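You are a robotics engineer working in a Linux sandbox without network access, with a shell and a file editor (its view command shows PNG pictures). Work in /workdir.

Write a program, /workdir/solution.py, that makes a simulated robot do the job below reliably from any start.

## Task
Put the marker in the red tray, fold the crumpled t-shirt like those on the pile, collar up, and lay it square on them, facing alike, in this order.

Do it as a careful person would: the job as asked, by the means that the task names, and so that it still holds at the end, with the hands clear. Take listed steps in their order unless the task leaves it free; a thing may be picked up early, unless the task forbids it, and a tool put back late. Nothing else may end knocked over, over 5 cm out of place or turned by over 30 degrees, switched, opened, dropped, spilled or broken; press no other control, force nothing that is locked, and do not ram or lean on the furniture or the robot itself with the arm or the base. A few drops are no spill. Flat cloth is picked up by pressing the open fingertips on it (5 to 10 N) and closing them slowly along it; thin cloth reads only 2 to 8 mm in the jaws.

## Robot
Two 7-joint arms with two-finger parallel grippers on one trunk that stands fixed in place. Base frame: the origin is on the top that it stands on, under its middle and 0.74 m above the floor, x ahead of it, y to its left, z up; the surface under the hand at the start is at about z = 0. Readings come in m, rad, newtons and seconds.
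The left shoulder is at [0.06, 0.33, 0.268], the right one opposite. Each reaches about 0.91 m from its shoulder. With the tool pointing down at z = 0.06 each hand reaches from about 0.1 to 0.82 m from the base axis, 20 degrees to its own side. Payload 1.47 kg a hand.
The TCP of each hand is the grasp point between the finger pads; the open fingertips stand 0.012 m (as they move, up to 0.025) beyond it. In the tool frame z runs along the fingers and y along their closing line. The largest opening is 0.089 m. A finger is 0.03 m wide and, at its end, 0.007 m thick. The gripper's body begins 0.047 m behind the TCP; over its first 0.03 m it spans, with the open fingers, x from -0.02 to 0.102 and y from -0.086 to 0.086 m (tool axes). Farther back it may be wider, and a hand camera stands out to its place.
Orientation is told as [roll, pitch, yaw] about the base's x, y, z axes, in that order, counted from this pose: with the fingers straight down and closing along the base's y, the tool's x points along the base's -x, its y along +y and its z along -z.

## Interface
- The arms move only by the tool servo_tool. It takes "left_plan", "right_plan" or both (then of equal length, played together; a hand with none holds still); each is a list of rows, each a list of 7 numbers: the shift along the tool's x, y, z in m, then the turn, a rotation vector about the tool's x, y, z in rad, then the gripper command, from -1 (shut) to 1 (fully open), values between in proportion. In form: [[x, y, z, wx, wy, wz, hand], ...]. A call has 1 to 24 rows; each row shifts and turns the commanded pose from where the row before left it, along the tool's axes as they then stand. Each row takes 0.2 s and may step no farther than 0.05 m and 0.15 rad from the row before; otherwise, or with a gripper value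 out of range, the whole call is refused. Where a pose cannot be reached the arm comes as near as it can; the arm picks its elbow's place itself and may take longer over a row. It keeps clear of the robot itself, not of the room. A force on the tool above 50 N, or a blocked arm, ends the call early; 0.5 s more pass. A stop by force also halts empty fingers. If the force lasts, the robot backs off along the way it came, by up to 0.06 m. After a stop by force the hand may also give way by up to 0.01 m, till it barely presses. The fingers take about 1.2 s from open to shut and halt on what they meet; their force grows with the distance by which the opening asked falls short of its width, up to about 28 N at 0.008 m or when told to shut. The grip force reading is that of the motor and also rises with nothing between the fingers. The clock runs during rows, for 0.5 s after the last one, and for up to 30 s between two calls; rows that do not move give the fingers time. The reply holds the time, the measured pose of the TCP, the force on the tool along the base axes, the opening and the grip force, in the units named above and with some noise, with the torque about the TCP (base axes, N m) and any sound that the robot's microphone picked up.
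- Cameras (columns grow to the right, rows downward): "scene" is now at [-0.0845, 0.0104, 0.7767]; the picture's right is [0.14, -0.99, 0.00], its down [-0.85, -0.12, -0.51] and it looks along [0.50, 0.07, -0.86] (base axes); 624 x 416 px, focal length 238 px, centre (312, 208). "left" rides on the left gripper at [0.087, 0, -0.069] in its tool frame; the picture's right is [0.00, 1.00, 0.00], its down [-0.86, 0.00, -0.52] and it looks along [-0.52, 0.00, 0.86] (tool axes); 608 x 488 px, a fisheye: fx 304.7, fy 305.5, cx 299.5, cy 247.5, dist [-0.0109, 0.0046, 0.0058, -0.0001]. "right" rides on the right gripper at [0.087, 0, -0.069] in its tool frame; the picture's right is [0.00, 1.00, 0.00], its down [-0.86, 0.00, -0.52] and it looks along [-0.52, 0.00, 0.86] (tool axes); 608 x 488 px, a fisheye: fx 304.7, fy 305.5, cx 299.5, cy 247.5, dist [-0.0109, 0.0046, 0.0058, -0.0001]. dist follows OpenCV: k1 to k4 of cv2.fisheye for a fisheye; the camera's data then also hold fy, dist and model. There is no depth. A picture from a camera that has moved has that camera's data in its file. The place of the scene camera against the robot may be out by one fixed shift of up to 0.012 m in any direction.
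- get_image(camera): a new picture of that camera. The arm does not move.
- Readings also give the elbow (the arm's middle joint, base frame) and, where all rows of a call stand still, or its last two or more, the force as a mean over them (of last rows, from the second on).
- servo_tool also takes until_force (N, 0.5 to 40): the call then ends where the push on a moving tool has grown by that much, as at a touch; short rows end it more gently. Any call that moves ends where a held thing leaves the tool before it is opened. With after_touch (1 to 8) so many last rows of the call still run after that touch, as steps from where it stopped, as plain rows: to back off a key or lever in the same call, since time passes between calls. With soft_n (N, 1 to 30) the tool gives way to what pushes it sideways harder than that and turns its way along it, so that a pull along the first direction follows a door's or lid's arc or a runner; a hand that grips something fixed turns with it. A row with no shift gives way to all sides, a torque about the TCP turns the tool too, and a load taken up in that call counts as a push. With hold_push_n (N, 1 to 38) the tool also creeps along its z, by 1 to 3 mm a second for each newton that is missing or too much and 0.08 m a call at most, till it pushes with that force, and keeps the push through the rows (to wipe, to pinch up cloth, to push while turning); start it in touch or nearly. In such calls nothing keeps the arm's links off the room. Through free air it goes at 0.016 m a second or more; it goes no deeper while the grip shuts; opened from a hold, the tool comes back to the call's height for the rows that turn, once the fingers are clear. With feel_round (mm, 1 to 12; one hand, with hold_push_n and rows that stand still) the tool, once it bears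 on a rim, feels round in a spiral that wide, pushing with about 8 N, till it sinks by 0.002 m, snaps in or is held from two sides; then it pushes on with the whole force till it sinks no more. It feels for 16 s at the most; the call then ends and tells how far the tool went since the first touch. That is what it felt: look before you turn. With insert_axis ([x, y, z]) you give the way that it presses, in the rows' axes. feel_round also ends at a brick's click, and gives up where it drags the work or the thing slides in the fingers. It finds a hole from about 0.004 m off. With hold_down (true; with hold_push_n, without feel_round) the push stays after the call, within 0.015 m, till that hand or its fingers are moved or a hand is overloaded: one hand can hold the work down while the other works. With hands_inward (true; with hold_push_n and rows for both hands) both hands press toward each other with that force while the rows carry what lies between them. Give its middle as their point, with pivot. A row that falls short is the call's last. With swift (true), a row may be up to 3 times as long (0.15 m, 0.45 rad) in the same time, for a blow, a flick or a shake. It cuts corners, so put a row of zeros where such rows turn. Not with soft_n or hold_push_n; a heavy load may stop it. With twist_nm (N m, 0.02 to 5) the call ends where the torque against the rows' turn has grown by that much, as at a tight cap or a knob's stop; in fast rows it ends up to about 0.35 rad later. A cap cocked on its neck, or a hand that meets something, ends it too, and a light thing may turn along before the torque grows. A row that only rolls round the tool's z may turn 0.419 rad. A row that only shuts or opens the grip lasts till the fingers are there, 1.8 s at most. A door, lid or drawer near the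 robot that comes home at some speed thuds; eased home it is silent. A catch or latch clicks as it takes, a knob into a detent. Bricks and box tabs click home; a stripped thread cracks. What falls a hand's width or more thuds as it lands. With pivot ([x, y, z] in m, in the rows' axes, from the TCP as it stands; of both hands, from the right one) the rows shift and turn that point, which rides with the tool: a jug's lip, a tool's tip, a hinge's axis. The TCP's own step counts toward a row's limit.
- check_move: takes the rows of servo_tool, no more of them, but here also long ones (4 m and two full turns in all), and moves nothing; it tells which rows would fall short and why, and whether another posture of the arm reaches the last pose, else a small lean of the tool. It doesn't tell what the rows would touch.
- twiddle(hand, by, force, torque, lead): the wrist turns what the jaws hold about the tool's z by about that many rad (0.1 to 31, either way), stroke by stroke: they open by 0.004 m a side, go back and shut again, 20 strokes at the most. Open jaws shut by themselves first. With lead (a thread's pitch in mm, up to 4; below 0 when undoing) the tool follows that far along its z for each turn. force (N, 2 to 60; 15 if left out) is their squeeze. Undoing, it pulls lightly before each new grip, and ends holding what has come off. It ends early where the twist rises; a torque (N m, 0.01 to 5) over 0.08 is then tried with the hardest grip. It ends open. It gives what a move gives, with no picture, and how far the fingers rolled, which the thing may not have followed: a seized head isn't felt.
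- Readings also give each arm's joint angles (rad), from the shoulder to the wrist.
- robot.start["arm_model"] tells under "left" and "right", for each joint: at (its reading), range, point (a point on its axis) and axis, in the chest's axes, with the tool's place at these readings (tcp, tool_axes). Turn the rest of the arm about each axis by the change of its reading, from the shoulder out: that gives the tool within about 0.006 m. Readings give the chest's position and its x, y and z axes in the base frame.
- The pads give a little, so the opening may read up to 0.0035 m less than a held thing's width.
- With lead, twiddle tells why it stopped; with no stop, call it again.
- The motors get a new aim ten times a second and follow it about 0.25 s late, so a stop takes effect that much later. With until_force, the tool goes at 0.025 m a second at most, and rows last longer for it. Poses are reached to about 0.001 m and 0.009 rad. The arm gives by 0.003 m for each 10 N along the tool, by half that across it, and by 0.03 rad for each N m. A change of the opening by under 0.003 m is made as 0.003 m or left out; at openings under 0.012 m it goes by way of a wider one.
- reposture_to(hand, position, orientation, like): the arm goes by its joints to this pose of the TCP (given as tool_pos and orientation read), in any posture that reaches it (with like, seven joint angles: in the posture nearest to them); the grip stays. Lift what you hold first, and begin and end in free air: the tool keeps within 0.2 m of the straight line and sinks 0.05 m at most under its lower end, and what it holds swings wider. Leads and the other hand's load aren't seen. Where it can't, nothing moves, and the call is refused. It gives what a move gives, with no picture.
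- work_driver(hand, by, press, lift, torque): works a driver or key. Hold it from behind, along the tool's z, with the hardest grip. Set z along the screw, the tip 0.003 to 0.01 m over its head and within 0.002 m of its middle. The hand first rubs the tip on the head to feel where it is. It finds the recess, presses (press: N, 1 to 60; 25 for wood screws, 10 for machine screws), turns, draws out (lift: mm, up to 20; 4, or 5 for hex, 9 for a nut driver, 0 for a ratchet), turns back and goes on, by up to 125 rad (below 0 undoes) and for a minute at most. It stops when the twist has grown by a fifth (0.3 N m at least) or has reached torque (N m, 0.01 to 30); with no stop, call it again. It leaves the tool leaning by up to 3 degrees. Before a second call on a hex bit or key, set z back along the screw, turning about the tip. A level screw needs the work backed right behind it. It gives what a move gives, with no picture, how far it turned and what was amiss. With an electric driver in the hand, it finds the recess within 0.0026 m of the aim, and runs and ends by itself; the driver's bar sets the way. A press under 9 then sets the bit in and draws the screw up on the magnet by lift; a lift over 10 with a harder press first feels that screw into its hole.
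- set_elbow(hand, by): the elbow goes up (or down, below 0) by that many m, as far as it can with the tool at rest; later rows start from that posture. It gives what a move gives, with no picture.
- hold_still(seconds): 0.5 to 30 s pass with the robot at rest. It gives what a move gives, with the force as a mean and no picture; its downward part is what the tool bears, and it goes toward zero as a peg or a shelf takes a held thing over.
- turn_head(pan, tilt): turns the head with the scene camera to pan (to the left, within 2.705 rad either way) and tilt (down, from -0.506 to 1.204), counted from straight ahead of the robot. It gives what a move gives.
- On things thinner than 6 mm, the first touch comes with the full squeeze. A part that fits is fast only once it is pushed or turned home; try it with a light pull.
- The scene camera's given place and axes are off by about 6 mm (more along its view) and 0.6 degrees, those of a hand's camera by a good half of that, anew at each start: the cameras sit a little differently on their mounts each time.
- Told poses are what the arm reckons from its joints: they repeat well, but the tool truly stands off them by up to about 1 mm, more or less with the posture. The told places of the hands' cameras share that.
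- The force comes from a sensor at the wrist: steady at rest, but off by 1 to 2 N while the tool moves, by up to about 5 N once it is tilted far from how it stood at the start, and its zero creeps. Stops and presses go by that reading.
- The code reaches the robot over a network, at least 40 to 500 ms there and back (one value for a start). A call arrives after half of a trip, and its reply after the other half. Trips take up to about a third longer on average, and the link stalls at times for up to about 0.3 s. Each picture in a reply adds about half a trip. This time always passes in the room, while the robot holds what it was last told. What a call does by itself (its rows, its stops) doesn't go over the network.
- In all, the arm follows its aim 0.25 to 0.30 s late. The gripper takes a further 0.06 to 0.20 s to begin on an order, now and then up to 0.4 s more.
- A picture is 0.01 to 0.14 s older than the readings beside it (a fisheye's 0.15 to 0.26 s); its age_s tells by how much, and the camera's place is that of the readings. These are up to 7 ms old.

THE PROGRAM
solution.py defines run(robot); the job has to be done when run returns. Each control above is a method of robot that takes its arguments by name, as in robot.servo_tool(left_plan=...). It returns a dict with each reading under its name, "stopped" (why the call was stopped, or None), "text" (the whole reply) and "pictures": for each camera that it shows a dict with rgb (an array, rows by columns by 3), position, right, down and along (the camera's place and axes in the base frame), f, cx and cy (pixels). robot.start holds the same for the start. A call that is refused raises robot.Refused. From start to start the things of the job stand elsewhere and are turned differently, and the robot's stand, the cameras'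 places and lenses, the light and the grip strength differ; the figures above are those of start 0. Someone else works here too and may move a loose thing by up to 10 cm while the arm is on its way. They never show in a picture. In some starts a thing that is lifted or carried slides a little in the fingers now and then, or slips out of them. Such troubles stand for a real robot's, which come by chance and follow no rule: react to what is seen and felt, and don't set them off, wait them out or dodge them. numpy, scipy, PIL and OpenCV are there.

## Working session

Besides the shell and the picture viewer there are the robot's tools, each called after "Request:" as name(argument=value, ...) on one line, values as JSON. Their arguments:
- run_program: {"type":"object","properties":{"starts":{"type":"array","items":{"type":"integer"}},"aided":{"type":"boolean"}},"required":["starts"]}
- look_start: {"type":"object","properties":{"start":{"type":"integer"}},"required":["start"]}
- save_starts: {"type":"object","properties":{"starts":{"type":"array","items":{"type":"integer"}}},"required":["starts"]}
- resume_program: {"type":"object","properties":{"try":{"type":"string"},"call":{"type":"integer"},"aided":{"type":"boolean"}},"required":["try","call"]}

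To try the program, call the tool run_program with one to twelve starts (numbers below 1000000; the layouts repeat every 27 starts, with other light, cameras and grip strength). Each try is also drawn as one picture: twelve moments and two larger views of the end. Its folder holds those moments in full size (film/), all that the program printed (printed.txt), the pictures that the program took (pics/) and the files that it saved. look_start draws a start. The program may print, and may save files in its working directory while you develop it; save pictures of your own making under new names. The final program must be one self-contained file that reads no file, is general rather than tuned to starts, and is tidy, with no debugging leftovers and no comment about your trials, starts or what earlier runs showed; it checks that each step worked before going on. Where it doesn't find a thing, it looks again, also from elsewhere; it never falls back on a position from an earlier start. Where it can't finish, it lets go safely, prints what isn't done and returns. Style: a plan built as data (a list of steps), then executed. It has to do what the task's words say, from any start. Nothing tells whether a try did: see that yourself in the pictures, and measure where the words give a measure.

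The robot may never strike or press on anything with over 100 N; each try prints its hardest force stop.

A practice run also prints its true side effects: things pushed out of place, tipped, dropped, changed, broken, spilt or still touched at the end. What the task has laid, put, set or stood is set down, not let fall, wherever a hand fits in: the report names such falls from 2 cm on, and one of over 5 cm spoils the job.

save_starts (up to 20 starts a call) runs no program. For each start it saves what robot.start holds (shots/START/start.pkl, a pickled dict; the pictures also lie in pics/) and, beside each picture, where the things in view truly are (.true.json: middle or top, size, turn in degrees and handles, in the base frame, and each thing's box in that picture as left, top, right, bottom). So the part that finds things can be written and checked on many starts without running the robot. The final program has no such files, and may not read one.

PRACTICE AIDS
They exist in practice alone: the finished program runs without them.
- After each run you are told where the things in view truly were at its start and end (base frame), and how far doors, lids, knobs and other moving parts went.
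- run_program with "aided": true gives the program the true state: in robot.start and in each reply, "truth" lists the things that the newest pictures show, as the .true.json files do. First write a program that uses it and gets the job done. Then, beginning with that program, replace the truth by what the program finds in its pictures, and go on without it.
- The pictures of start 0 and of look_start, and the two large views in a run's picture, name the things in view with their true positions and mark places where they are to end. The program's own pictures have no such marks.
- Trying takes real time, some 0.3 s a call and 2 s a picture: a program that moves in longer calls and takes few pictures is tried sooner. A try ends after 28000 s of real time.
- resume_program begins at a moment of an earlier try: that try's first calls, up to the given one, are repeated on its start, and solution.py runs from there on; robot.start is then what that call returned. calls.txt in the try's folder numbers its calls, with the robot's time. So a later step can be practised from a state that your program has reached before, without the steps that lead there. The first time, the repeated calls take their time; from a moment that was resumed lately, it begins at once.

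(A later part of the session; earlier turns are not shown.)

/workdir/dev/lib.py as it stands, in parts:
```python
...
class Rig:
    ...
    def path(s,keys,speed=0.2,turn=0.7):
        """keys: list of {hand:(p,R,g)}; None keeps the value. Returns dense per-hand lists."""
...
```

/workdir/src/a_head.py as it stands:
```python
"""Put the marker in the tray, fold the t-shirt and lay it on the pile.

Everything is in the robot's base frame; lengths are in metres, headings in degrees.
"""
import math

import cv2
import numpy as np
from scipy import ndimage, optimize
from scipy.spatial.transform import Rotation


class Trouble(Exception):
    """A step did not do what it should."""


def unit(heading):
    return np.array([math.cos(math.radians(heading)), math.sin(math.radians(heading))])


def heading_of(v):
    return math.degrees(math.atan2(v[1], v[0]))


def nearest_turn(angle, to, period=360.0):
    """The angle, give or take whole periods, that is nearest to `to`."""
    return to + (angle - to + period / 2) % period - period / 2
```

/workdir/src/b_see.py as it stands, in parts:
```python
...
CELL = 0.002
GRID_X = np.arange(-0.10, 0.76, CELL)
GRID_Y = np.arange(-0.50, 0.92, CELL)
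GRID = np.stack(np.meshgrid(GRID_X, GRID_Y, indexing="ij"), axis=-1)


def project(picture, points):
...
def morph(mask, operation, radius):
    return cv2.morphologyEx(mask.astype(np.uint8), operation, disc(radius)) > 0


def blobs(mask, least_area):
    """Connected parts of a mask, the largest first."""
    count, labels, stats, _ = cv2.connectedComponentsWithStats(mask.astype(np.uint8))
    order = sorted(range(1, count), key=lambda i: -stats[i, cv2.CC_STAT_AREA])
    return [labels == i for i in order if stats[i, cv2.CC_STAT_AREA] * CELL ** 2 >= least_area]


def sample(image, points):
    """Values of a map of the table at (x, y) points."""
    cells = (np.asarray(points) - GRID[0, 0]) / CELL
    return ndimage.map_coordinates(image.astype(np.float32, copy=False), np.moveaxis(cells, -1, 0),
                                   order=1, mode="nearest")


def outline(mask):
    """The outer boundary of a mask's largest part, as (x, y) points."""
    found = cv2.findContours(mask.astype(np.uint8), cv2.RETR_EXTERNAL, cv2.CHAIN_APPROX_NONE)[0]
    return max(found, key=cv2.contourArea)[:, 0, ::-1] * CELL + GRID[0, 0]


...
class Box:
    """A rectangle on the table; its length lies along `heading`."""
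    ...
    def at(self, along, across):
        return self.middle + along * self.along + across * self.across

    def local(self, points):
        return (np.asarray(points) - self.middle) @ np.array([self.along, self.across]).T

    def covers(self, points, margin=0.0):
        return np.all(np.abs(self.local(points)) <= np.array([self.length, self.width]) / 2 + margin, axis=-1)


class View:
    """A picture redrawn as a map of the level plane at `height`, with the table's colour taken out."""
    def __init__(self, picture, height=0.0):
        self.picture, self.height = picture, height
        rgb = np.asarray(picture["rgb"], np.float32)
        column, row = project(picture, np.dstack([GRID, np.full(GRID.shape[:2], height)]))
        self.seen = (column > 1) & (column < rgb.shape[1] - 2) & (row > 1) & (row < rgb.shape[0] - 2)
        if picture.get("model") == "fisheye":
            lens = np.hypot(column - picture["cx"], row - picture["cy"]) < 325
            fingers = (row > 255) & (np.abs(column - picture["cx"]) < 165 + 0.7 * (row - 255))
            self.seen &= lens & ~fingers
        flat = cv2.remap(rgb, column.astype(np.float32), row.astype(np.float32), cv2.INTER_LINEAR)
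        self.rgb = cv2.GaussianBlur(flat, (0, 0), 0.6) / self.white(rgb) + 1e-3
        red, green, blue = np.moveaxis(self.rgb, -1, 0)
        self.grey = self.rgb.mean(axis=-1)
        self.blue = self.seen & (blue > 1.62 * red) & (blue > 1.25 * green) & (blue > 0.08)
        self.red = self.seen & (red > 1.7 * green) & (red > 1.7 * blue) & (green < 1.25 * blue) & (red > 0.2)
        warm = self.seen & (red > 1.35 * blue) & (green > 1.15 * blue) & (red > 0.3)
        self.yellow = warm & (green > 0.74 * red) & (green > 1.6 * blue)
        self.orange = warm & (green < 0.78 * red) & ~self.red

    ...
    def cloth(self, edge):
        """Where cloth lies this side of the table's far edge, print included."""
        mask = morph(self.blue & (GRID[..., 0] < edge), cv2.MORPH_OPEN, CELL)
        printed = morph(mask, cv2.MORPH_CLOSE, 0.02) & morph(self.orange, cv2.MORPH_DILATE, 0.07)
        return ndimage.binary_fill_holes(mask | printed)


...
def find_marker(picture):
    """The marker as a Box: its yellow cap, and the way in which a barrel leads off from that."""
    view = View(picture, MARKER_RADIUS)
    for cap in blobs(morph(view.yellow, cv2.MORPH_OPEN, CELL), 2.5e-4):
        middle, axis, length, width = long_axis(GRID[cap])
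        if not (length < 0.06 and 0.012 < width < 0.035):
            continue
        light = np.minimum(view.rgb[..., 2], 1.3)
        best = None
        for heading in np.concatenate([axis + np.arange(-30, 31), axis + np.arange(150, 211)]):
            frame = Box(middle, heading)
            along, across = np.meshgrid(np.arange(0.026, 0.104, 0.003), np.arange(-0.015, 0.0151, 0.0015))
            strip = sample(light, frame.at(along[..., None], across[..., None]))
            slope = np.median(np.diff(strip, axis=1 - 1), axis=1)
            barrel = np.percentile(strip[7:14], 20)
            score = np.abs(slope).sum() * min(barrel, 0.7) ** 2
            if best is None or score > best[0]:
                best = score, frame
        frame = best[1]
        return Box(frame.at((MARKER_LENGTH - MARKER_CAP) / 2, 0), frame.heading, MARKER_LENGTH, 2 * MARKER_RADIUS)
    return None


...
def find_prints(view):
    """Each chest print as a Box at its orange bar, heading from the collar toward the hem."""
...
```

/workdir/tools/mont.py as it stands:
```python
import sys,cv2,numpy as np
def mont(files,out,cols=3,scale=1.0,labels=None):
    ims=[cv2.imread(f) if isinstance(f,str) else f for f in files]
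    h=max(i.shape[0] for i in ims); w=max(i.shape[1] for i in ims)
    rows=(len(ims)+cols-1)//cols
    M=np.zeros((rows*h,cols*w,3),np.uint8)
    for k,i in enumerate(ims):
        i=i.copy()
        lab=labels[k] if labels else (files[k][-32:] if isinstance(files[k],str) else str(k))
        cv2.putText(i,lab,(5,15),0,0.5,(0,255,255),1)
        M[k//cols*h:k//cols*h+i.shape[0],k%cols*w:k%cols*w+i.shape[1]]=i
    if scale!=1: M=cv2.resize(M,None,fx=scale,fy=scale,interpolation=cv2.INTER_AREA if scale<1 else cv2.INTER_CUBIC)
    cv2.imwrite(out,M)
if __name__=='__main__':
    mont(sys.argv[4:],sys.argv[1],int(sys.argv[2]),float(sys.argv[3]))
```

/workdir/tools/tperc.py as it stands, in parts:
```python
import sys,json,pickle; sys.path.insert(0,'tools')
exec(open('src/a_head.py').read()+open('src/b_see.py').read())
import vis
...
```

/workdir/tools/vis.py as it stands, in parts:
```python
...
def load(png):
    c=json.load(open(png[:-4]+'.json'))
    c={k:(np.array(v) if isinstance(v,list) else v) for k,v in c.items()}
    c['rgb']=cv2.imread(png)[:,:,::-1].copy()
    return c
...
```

View /workdir/v/m1.png

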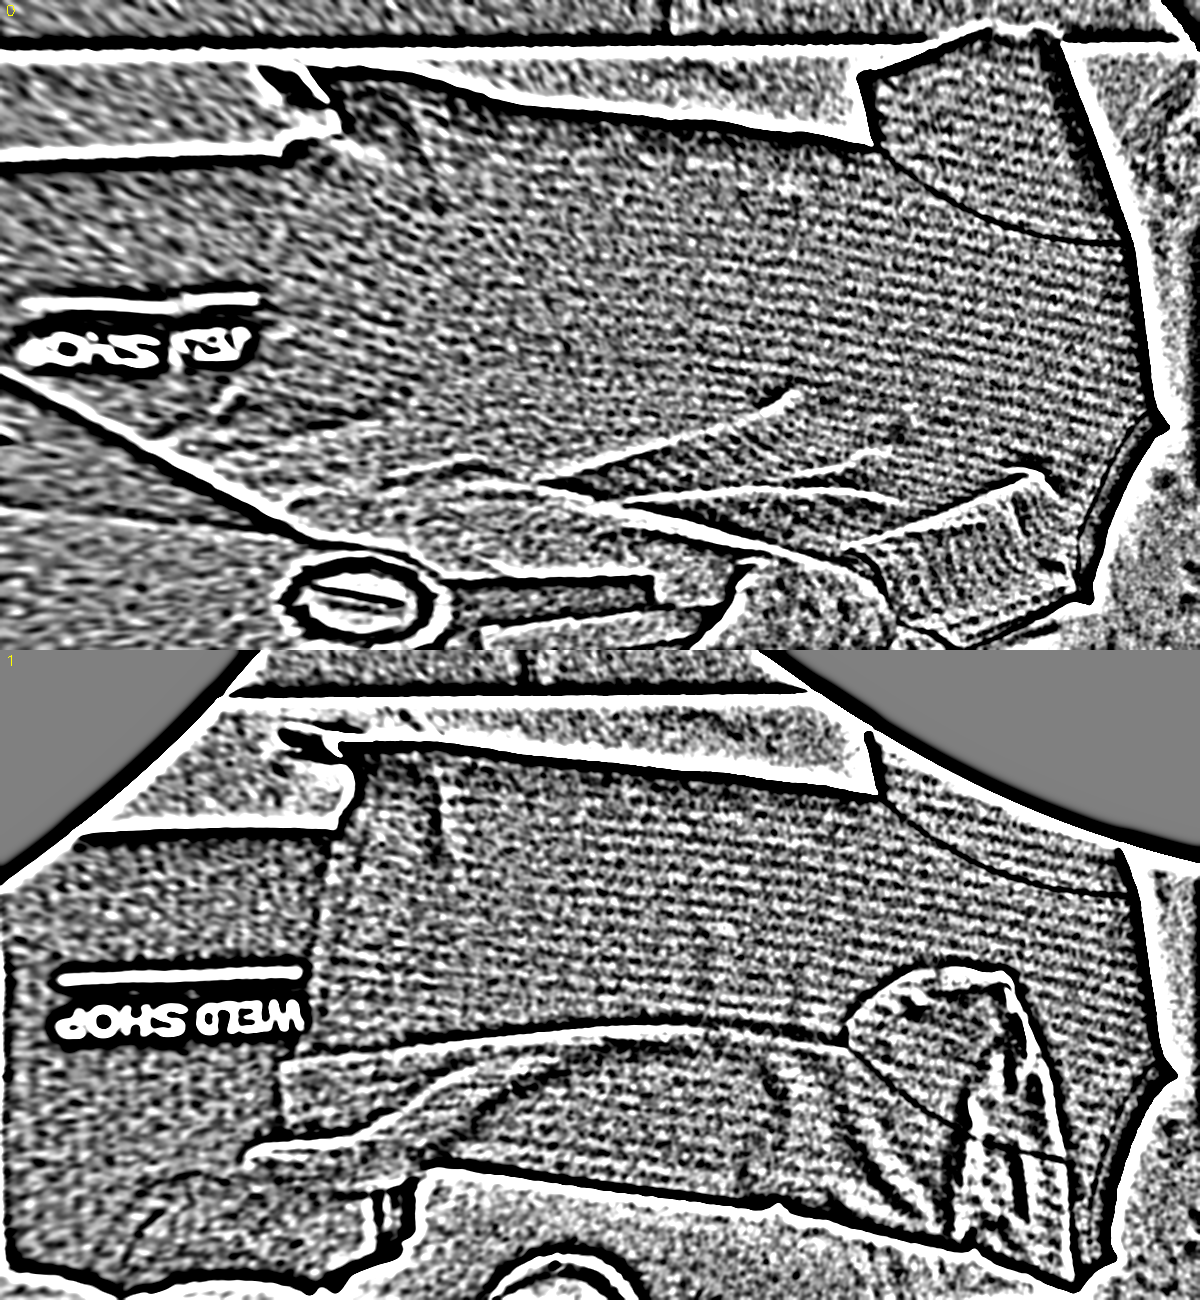

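View /workdir/v/m2.png

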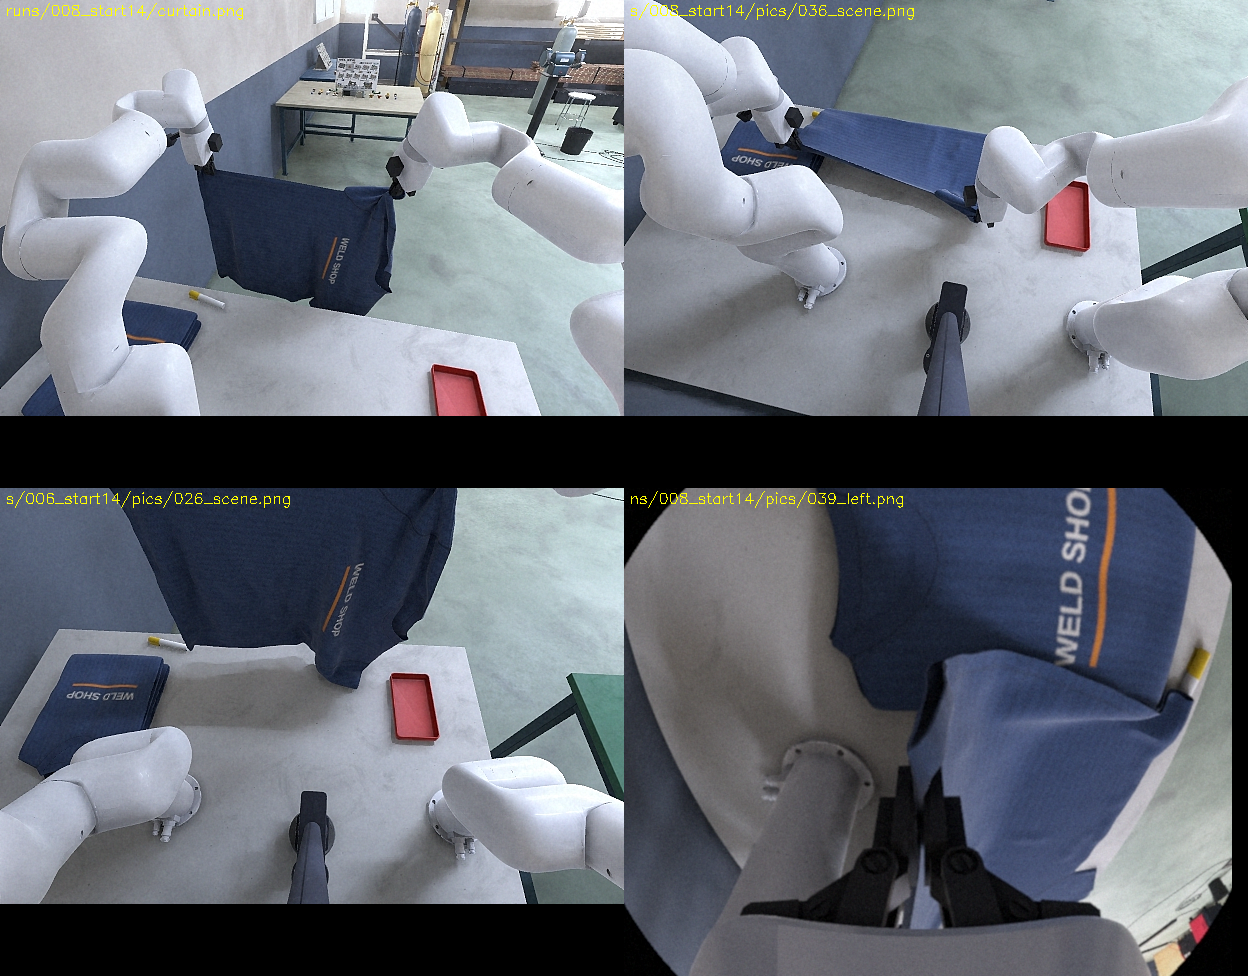

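```bash
cd /workdir; python3 - <<'E'
s=open('src/b_see.py').read()
s=s.replace("self.blue = self.seen & (blue > 1.62 * red) & (blue > 1.25 * green) & (blue > 0.08)","self.blue = self.seen & (blue > 1.33 * red) & (blue > 1.15 * green) & (blue > 0.08)")
s=s.replace("axis=1 - 1","axis=0")
s=s.replace("""            lens = np.hypot(column - picture["cx"], row - picture["cy"]) < 325
            fingers = (row > 255) & (np.abs(column - picture["cx"]) < 165 + 0.7 * (row - 255))
            self.seen &= lens & ~fingers
""","""            self.seen &= (np.hypot(column - picture["cx"], row - picture["cy"]) < 325) & (row < 420)
""")
s=s.replace("""        self.blue = self.seen &""","""        fingers = (self.grey < 0.3) & (blue < 1.2 * red) & (red < 1.4 * green) & (row > 240)
        self.seen &= ~morph(morph(fingers, cv2.MORPH_OPEN, 0.004), cv2.MORPH_DILATE, 0.006)
        self.blue = self.seen &""")
s=s.replace("""        mask = morph(self.blue & (GRID[..., 0] < edge), cv2.MORPH_OPEN, CELL)
""","""        mask = morph(self.blue & (GRID[..., 0] < edge) & ~MAST, cv2.MORPH_OPEN, CELL)
""")
s=s.replace("""indexing="ij"), axis=-1)
""","""indexing="ij"), axis=-1)
MAST = (GRID[..., 0] < 0.07) & (np.abs(GRID[..., 1]) < 0.25)
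""",1)
s=s.rstrip()+'''


def find_heap(picture, edge, pile):
    """The crumpled shirt: its mask and the print on it."""
    view = View(picture, 0.012)
    parts = blobs(view.cloth(edge) & ~pile.covers(GRID, 0.02), 0.02)
    marks = [mark for mark in find_prints(view) if parts and sample(parts[0], [mark.middle])[0] > 0.5]
    return (parts[0], marks[0]) if marks else None


def sleeve_grip(heap, mark):
    """On the heap, the sleeve leads off sideways from the print. Gives a spot just inside its upper edge,
    that edge's heading toward the cuff, and the heading from the print toward the sleeve."""
    border = outline(heap)
    sideways = mark.local(border)[:, 1]
    out = mark.across * np.sign(sideways.max() + sideways.min())
    tip = border[np.argmax(border @ (out - 0.5 * mark.along))]
    ring = border[np.abs(np.linalg.norm(border - tip, axis=1) - 0.055) < CELL]
    on_edge = ring[np.argmin(ring @ mark.along)]
    heading = heading_of(tip - on_edge)
    inward = max(unit(heading + 90), unit(heading - 90), key=lambda v: v @ mark.along)
    return on_edge + 0.016 * inward, heading, heading_of(out)


def corner_grip(cloth, toward, inset=0.028):
    """A spot just inside the corner of a mask that lies farthest along `toward`, and the way it points."""
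    points = GRID[cloth]
    reach = points @ toward
    tip = points[reach > reach.max() - 0.006].mean(axis=0)
    heading = heading_of(tip - points[np.linalg.norm(points - tip, axis=1) < 0.06].mean(axis=0))
    return tip - inset * unit(heading), heading


# Half of a flat t-shirt's outline, from the collar to the hem: (down from the collar, out from the middle).
CUT = np.array([(0.0, 0.077), (0.012, 0.090), (0.048, 0.215), (0.138, 0.383), (0.282, 0.320),
                (0.265, 0.262), (0.675, 0.250)])
SHIRT_LENGTH = CUT[-1, 0]


def along_polyline(corners, spacing=0.008):
    return np.concatenate([np.linspace(a, b, max(2, int(np.linalg.norm(b - a) / spacing)), endpoint=False)
                           for a, b in zip(corners, corners[1:])])


class Silhouette:
    """The cloth seen in several pictures, and those parts of its border that lie against the bare table."""

    def __init__(self, pictures, edge, pile, height=0.004):
        views = [View(picture, height) for picture in pictures]
        nearness = [view.seen / np.linalg.norm(GRID - view.picture["position"][:2], axis=-1).clip(0.01)
                    for view in views]
        best = np.argmax(nearness, axis=0)
        self.cloth = np.choose(best, [view.cloth(edge) for view in views])
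        self.known = np.any([view.seen for view in views], axis=0) & (GRID[..., 0] < edge - 0.004) & ~MAST
        if pile is not None:
            self.known &= ~pile.covers(GRID, 0.025)
        self.cloth &= self.known
        bare = self.known & ~self.cloth
        self.depth = CELL * (ndimage.distance_transform_edt(~bare) - ndimage.distance_transform_edt(~self.cloth))

    def fit(self, model, guess):
        """Where an outline given in a Box's own axes lies; also the share of it that matches."""
        def placed(pose):
            return Box(pose[:2], pose[2]).at(model[:, :1], model[:, 1:])

        def misses(pose):
            points = placed(pose)
            return sample(self.depth, points) * sample(self.known, points)

        pose = np.array([*guess.middle, guess.heading])
        for scale in (0.02, 0.004):
            pose = optimize.least_squares(misses, pose, loss="soft_l1", f_scale=scale, x_scale=[0.01, 0.01, 2],
                                          diff_step=None).x
        visible = sample(self.known, placed(pose)) > 0.9
        match = np.mean(np.abs(misses(pose))[visible] < 0.012) if visible.sum() > 0.3 * len(model) else 0.0
        return Box(pose[:2], pose[2]), match

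    def border(self, frame, stations, side):
        """How far from the frame's axis the cloth ends on one side, at each station; NaN where it is not seen."""
        steps = np.arange(0, 0.45, CELL / 2)
        found = []
        for station in stations:
            ray = frame.at(station, side * steps[:, None])
            end = np.argmax(sample(self.cloth, ray) < 0.5)
            found.append(steps[end] if end > 0 and sample(self.known, ray[end + 3:end + 4]).all() else np.nan)
        return np.array(found)


def straight_line(stations, values):
    """A line through values that may have gaps and strays, as a function; None with too few of them."""
    good = np.isfinite(values)
    if good.sum() < 6:
        return None
    stations, values = stations[good], values[good]
    first, second = np.triu_indices(len(values), 3)
    slope = np.median((values[second] - values[first]) / (stations[second] - stations[first]))
    return np.poly1d([slope, np.median(values - slope * stations)])
'''
s=s.replace("x_scale=[0.01, 0.01, 2],\n                                          diff_step=None).x","x_scale=[0.01, 0.01, 2]).x")
open('src/b_see.py','w').write(s)
E
cat > tools/t2.py <<'E'
import sys,json,pickle; sys.path.insert(0,'tools')
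exec(open('src/a_head.py').read()+open('src/b_see.py').read())
import vis
np.set_printoptions(precision=3,suppress=True)
def px(p): return (int(round((GRID_Y[-1]-p[1])/CELL)),int(round((GRID_X[-1]-p[0])/CELL)))
def show(v,cloth=None,pts=()):
    im=np.clip(v.rgb[:,:,::-1]*170,0,255).astype(np.uint8); im[~v.seen]//=3
    for m,c in((v.cloth(0.7) if cloth is None else cloth,(255,255,0)),(v.red,(0,255,0)),(v.yellow,(255,0,255)),(v.orange,(0,0,255))):
        cv2.drawContours(im,cv2.findContours(m.astype(np.uint8),cv2.RETR_LIST,1)[0],-1,c,1)
    im=np.ascontiguousarray(im[::-1,::-1])
    for p in pts: cv2.circle(im,px(p),2,(0,255,255),-1)
    return im
if __name__=='__main__':
    pile=Box((0.277,0.589),1,0.372,0.286); ims=[]
    for f in ['runs/005_start14/pics/004_right.png','runs/005_start14/pics/005_left.png']:
        p=vis.load(f); heap,mark=find_heap(p,0.565,pile); g=sleeve_grip(heap,mark); print(vars(mark),g)
        ims.append(show(View(p,0.012),heap,[g[0]]))
    p=vis.load('runs/005_start14/pics/015_left.png'); v=View(p,0.008)
    m=v.cloth(0.565)&morph(heap,cv2.MORPH_DILATE,0.02)&(mark.local(GRID)[...,0]>-0.05)
    c=corner_grip(m,unit(g[2])+0.3*mark.along); print(c); ims.append(show(v,m,[c[0]]))
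    ps=[vis.load('runs/008_start14/pics/%s.png'%f) for f in('049_left','050_right')]
    s=Silhouette(ps,0.565,pile); model=along_polyline(CUT*[1,-1])
    b,q=s.fit(model,Box((0.22,-0.13),86)); print(b.middle,b.heading,q)
    ims.append(show(View(ps[0],0.004),s.cloth,b.at(model[:,:1],model[:,1:])))
    st=np.arange(0.06,0.6,0.02); print(s.border(b,st,1),s.border(b,st,-1))
    vis.mont(ims,'v/m1.png',2,1)
E
python3 tools/t2.py; cp v/m1.png v/m2.png; python3 tools/tperc.py | cut -c1-150
```

```text
{'middle': array([0.325, 0.256]), 'heading': 19.23479131912177, 'length': np.float64(0.008821996662946426), 'width': np.float64(0.1703658538931467), 'along': array([0.944, 0.329]), 'across': array([-0.329,  0.944])} (array([ 0.347, -0.077]), -34.824489156956794, -70.76520868087825)
{'middle': array([0.331, 0.226]), 'heading': 18.072091468096005, 'length': np.float64(0.011254168994654137), 'width': np.float64(0.17654127542311296), 'along': array([0.951, 0.31 ]), 'across': array([-0.31 ,  0.951])} (array([ 0.353, -0.065]), -33.11134196037198, -71.92790853190401)
(array([ 0.432, -0.078]), -61.57238593077153)
[ 0.212 -0.148] 84.40663222839923 0.9468085106382979
[0.13  0.124 0.117 0.113 0.103 0.105 0.103 0.102 0.098 0.095 0.091 0.089
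 0.083 0.089 0.087 0.081 0.08  0.08  0.078 0.078 0.078 0.076 0.076 0.075
 0.074 0.072   nan] [0.229 0.258 0.302   nan   nan   nan   nan   nan 0.326 0.316 0.25  0.25
 0.252 0.252 0.252 0.254 0.254 0.256 0.254 0.256 0.256 0.256 0.256 0.255
 0.257 0.255   nan]
0 l e2 M[-5  0] 0 r e3 M[ 0 10] 0 T[-4  4] 0
1 l e6 M[-1 -4] 0 r e2 M[-4 -2] 0
2 l e4 M[-3  2] 1 r e10 M[ 3 10] 3 T[ 1 -2] 0
3 l e2 M[-4 -1] -1 r e4 M[-4  7] -3 T[0 1] 0
4 l e3 M[-4 -2] 0 r e5 M[ 1 12] -1
5 l e3 M[-4  5] -1 r e2 M[-2  8] 0
6 l e4 M[0 3] 2 r e5 M[3 3] -2
7 l e4 M[-2 -3] 2 r e2 T[-1  0] 0
8 l e10 M[ 6 -4] 1 r e3 M[ -2 -11] 0 T[-1  3] 0
9 l e5 M[1 2] 2 r e3 M[-5 -3] 0 T[1 5] 0
10 l e-1 M[-8  1] 0 r e7
11 l e3 M[-1  0] 2 r e4 M[-2  8] 0
12 l e5 M[3 3] 1 T[-7  6] 0 r e-1 M[-5  8] 3 T[-5  3] 0
13 l e-1 M[-5  0] 0 r e2 M[-4 12] -1 T[-7 -2] 0
14 l e4 M[-3 -1] 0 r e7
15 l e2 M[-3 -2] 2 r e2 M[-6  7] 0 T[-1  7] 0
16 l e5 M[-2 -6] 0 r e10 M[ 6 14] 0 T[5 2] 0
17 l e1 M[-2  1] 1 r e1 M[0 6] -1 T[-3  2] 0
18 l e7 M[1 2] 0 r e-7 M[-14  -8] 0 T[-7 -4] 0
19 l e3 M[-4  2] 0 r e4 M[2 0] -1
20 l e3 M[-3  2] -1 r e9 M[6 1] 0
21 l e8 M[2 4] 0 r e3 M[1 5] 0
22 l e1 M[-4 -1] 0 r e3 M[-3 11] 1 T[-4  2] 0
23 l e-1 r e1 M[-4  0] 2 T[-1  2] 0
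24 l e15 M[ 9 16] 2 r e8 M[ 3 10] 0 T[-1  1] 0
25 l e5 M[-2  2] 0 r e3
26 l e3 M[-1 -3] 2 r e3 M[-2 -4] 0
27 l e1 M[-3  0] 0 r e5 M[-1 11] 0
28 l e8 M[1 1] 0 r e1 M[-8  1] 0
29 l e5 M[-1  2] 2 r e-1 M[-7  0] 2 T[-4  7] 0
[{'middle': array([0.326, 0.534]), 'heading': 0.0, 'length': np.float64(0.3440000000000003), 'width': np.float64(0.27600000000000025), 'along': array(
```

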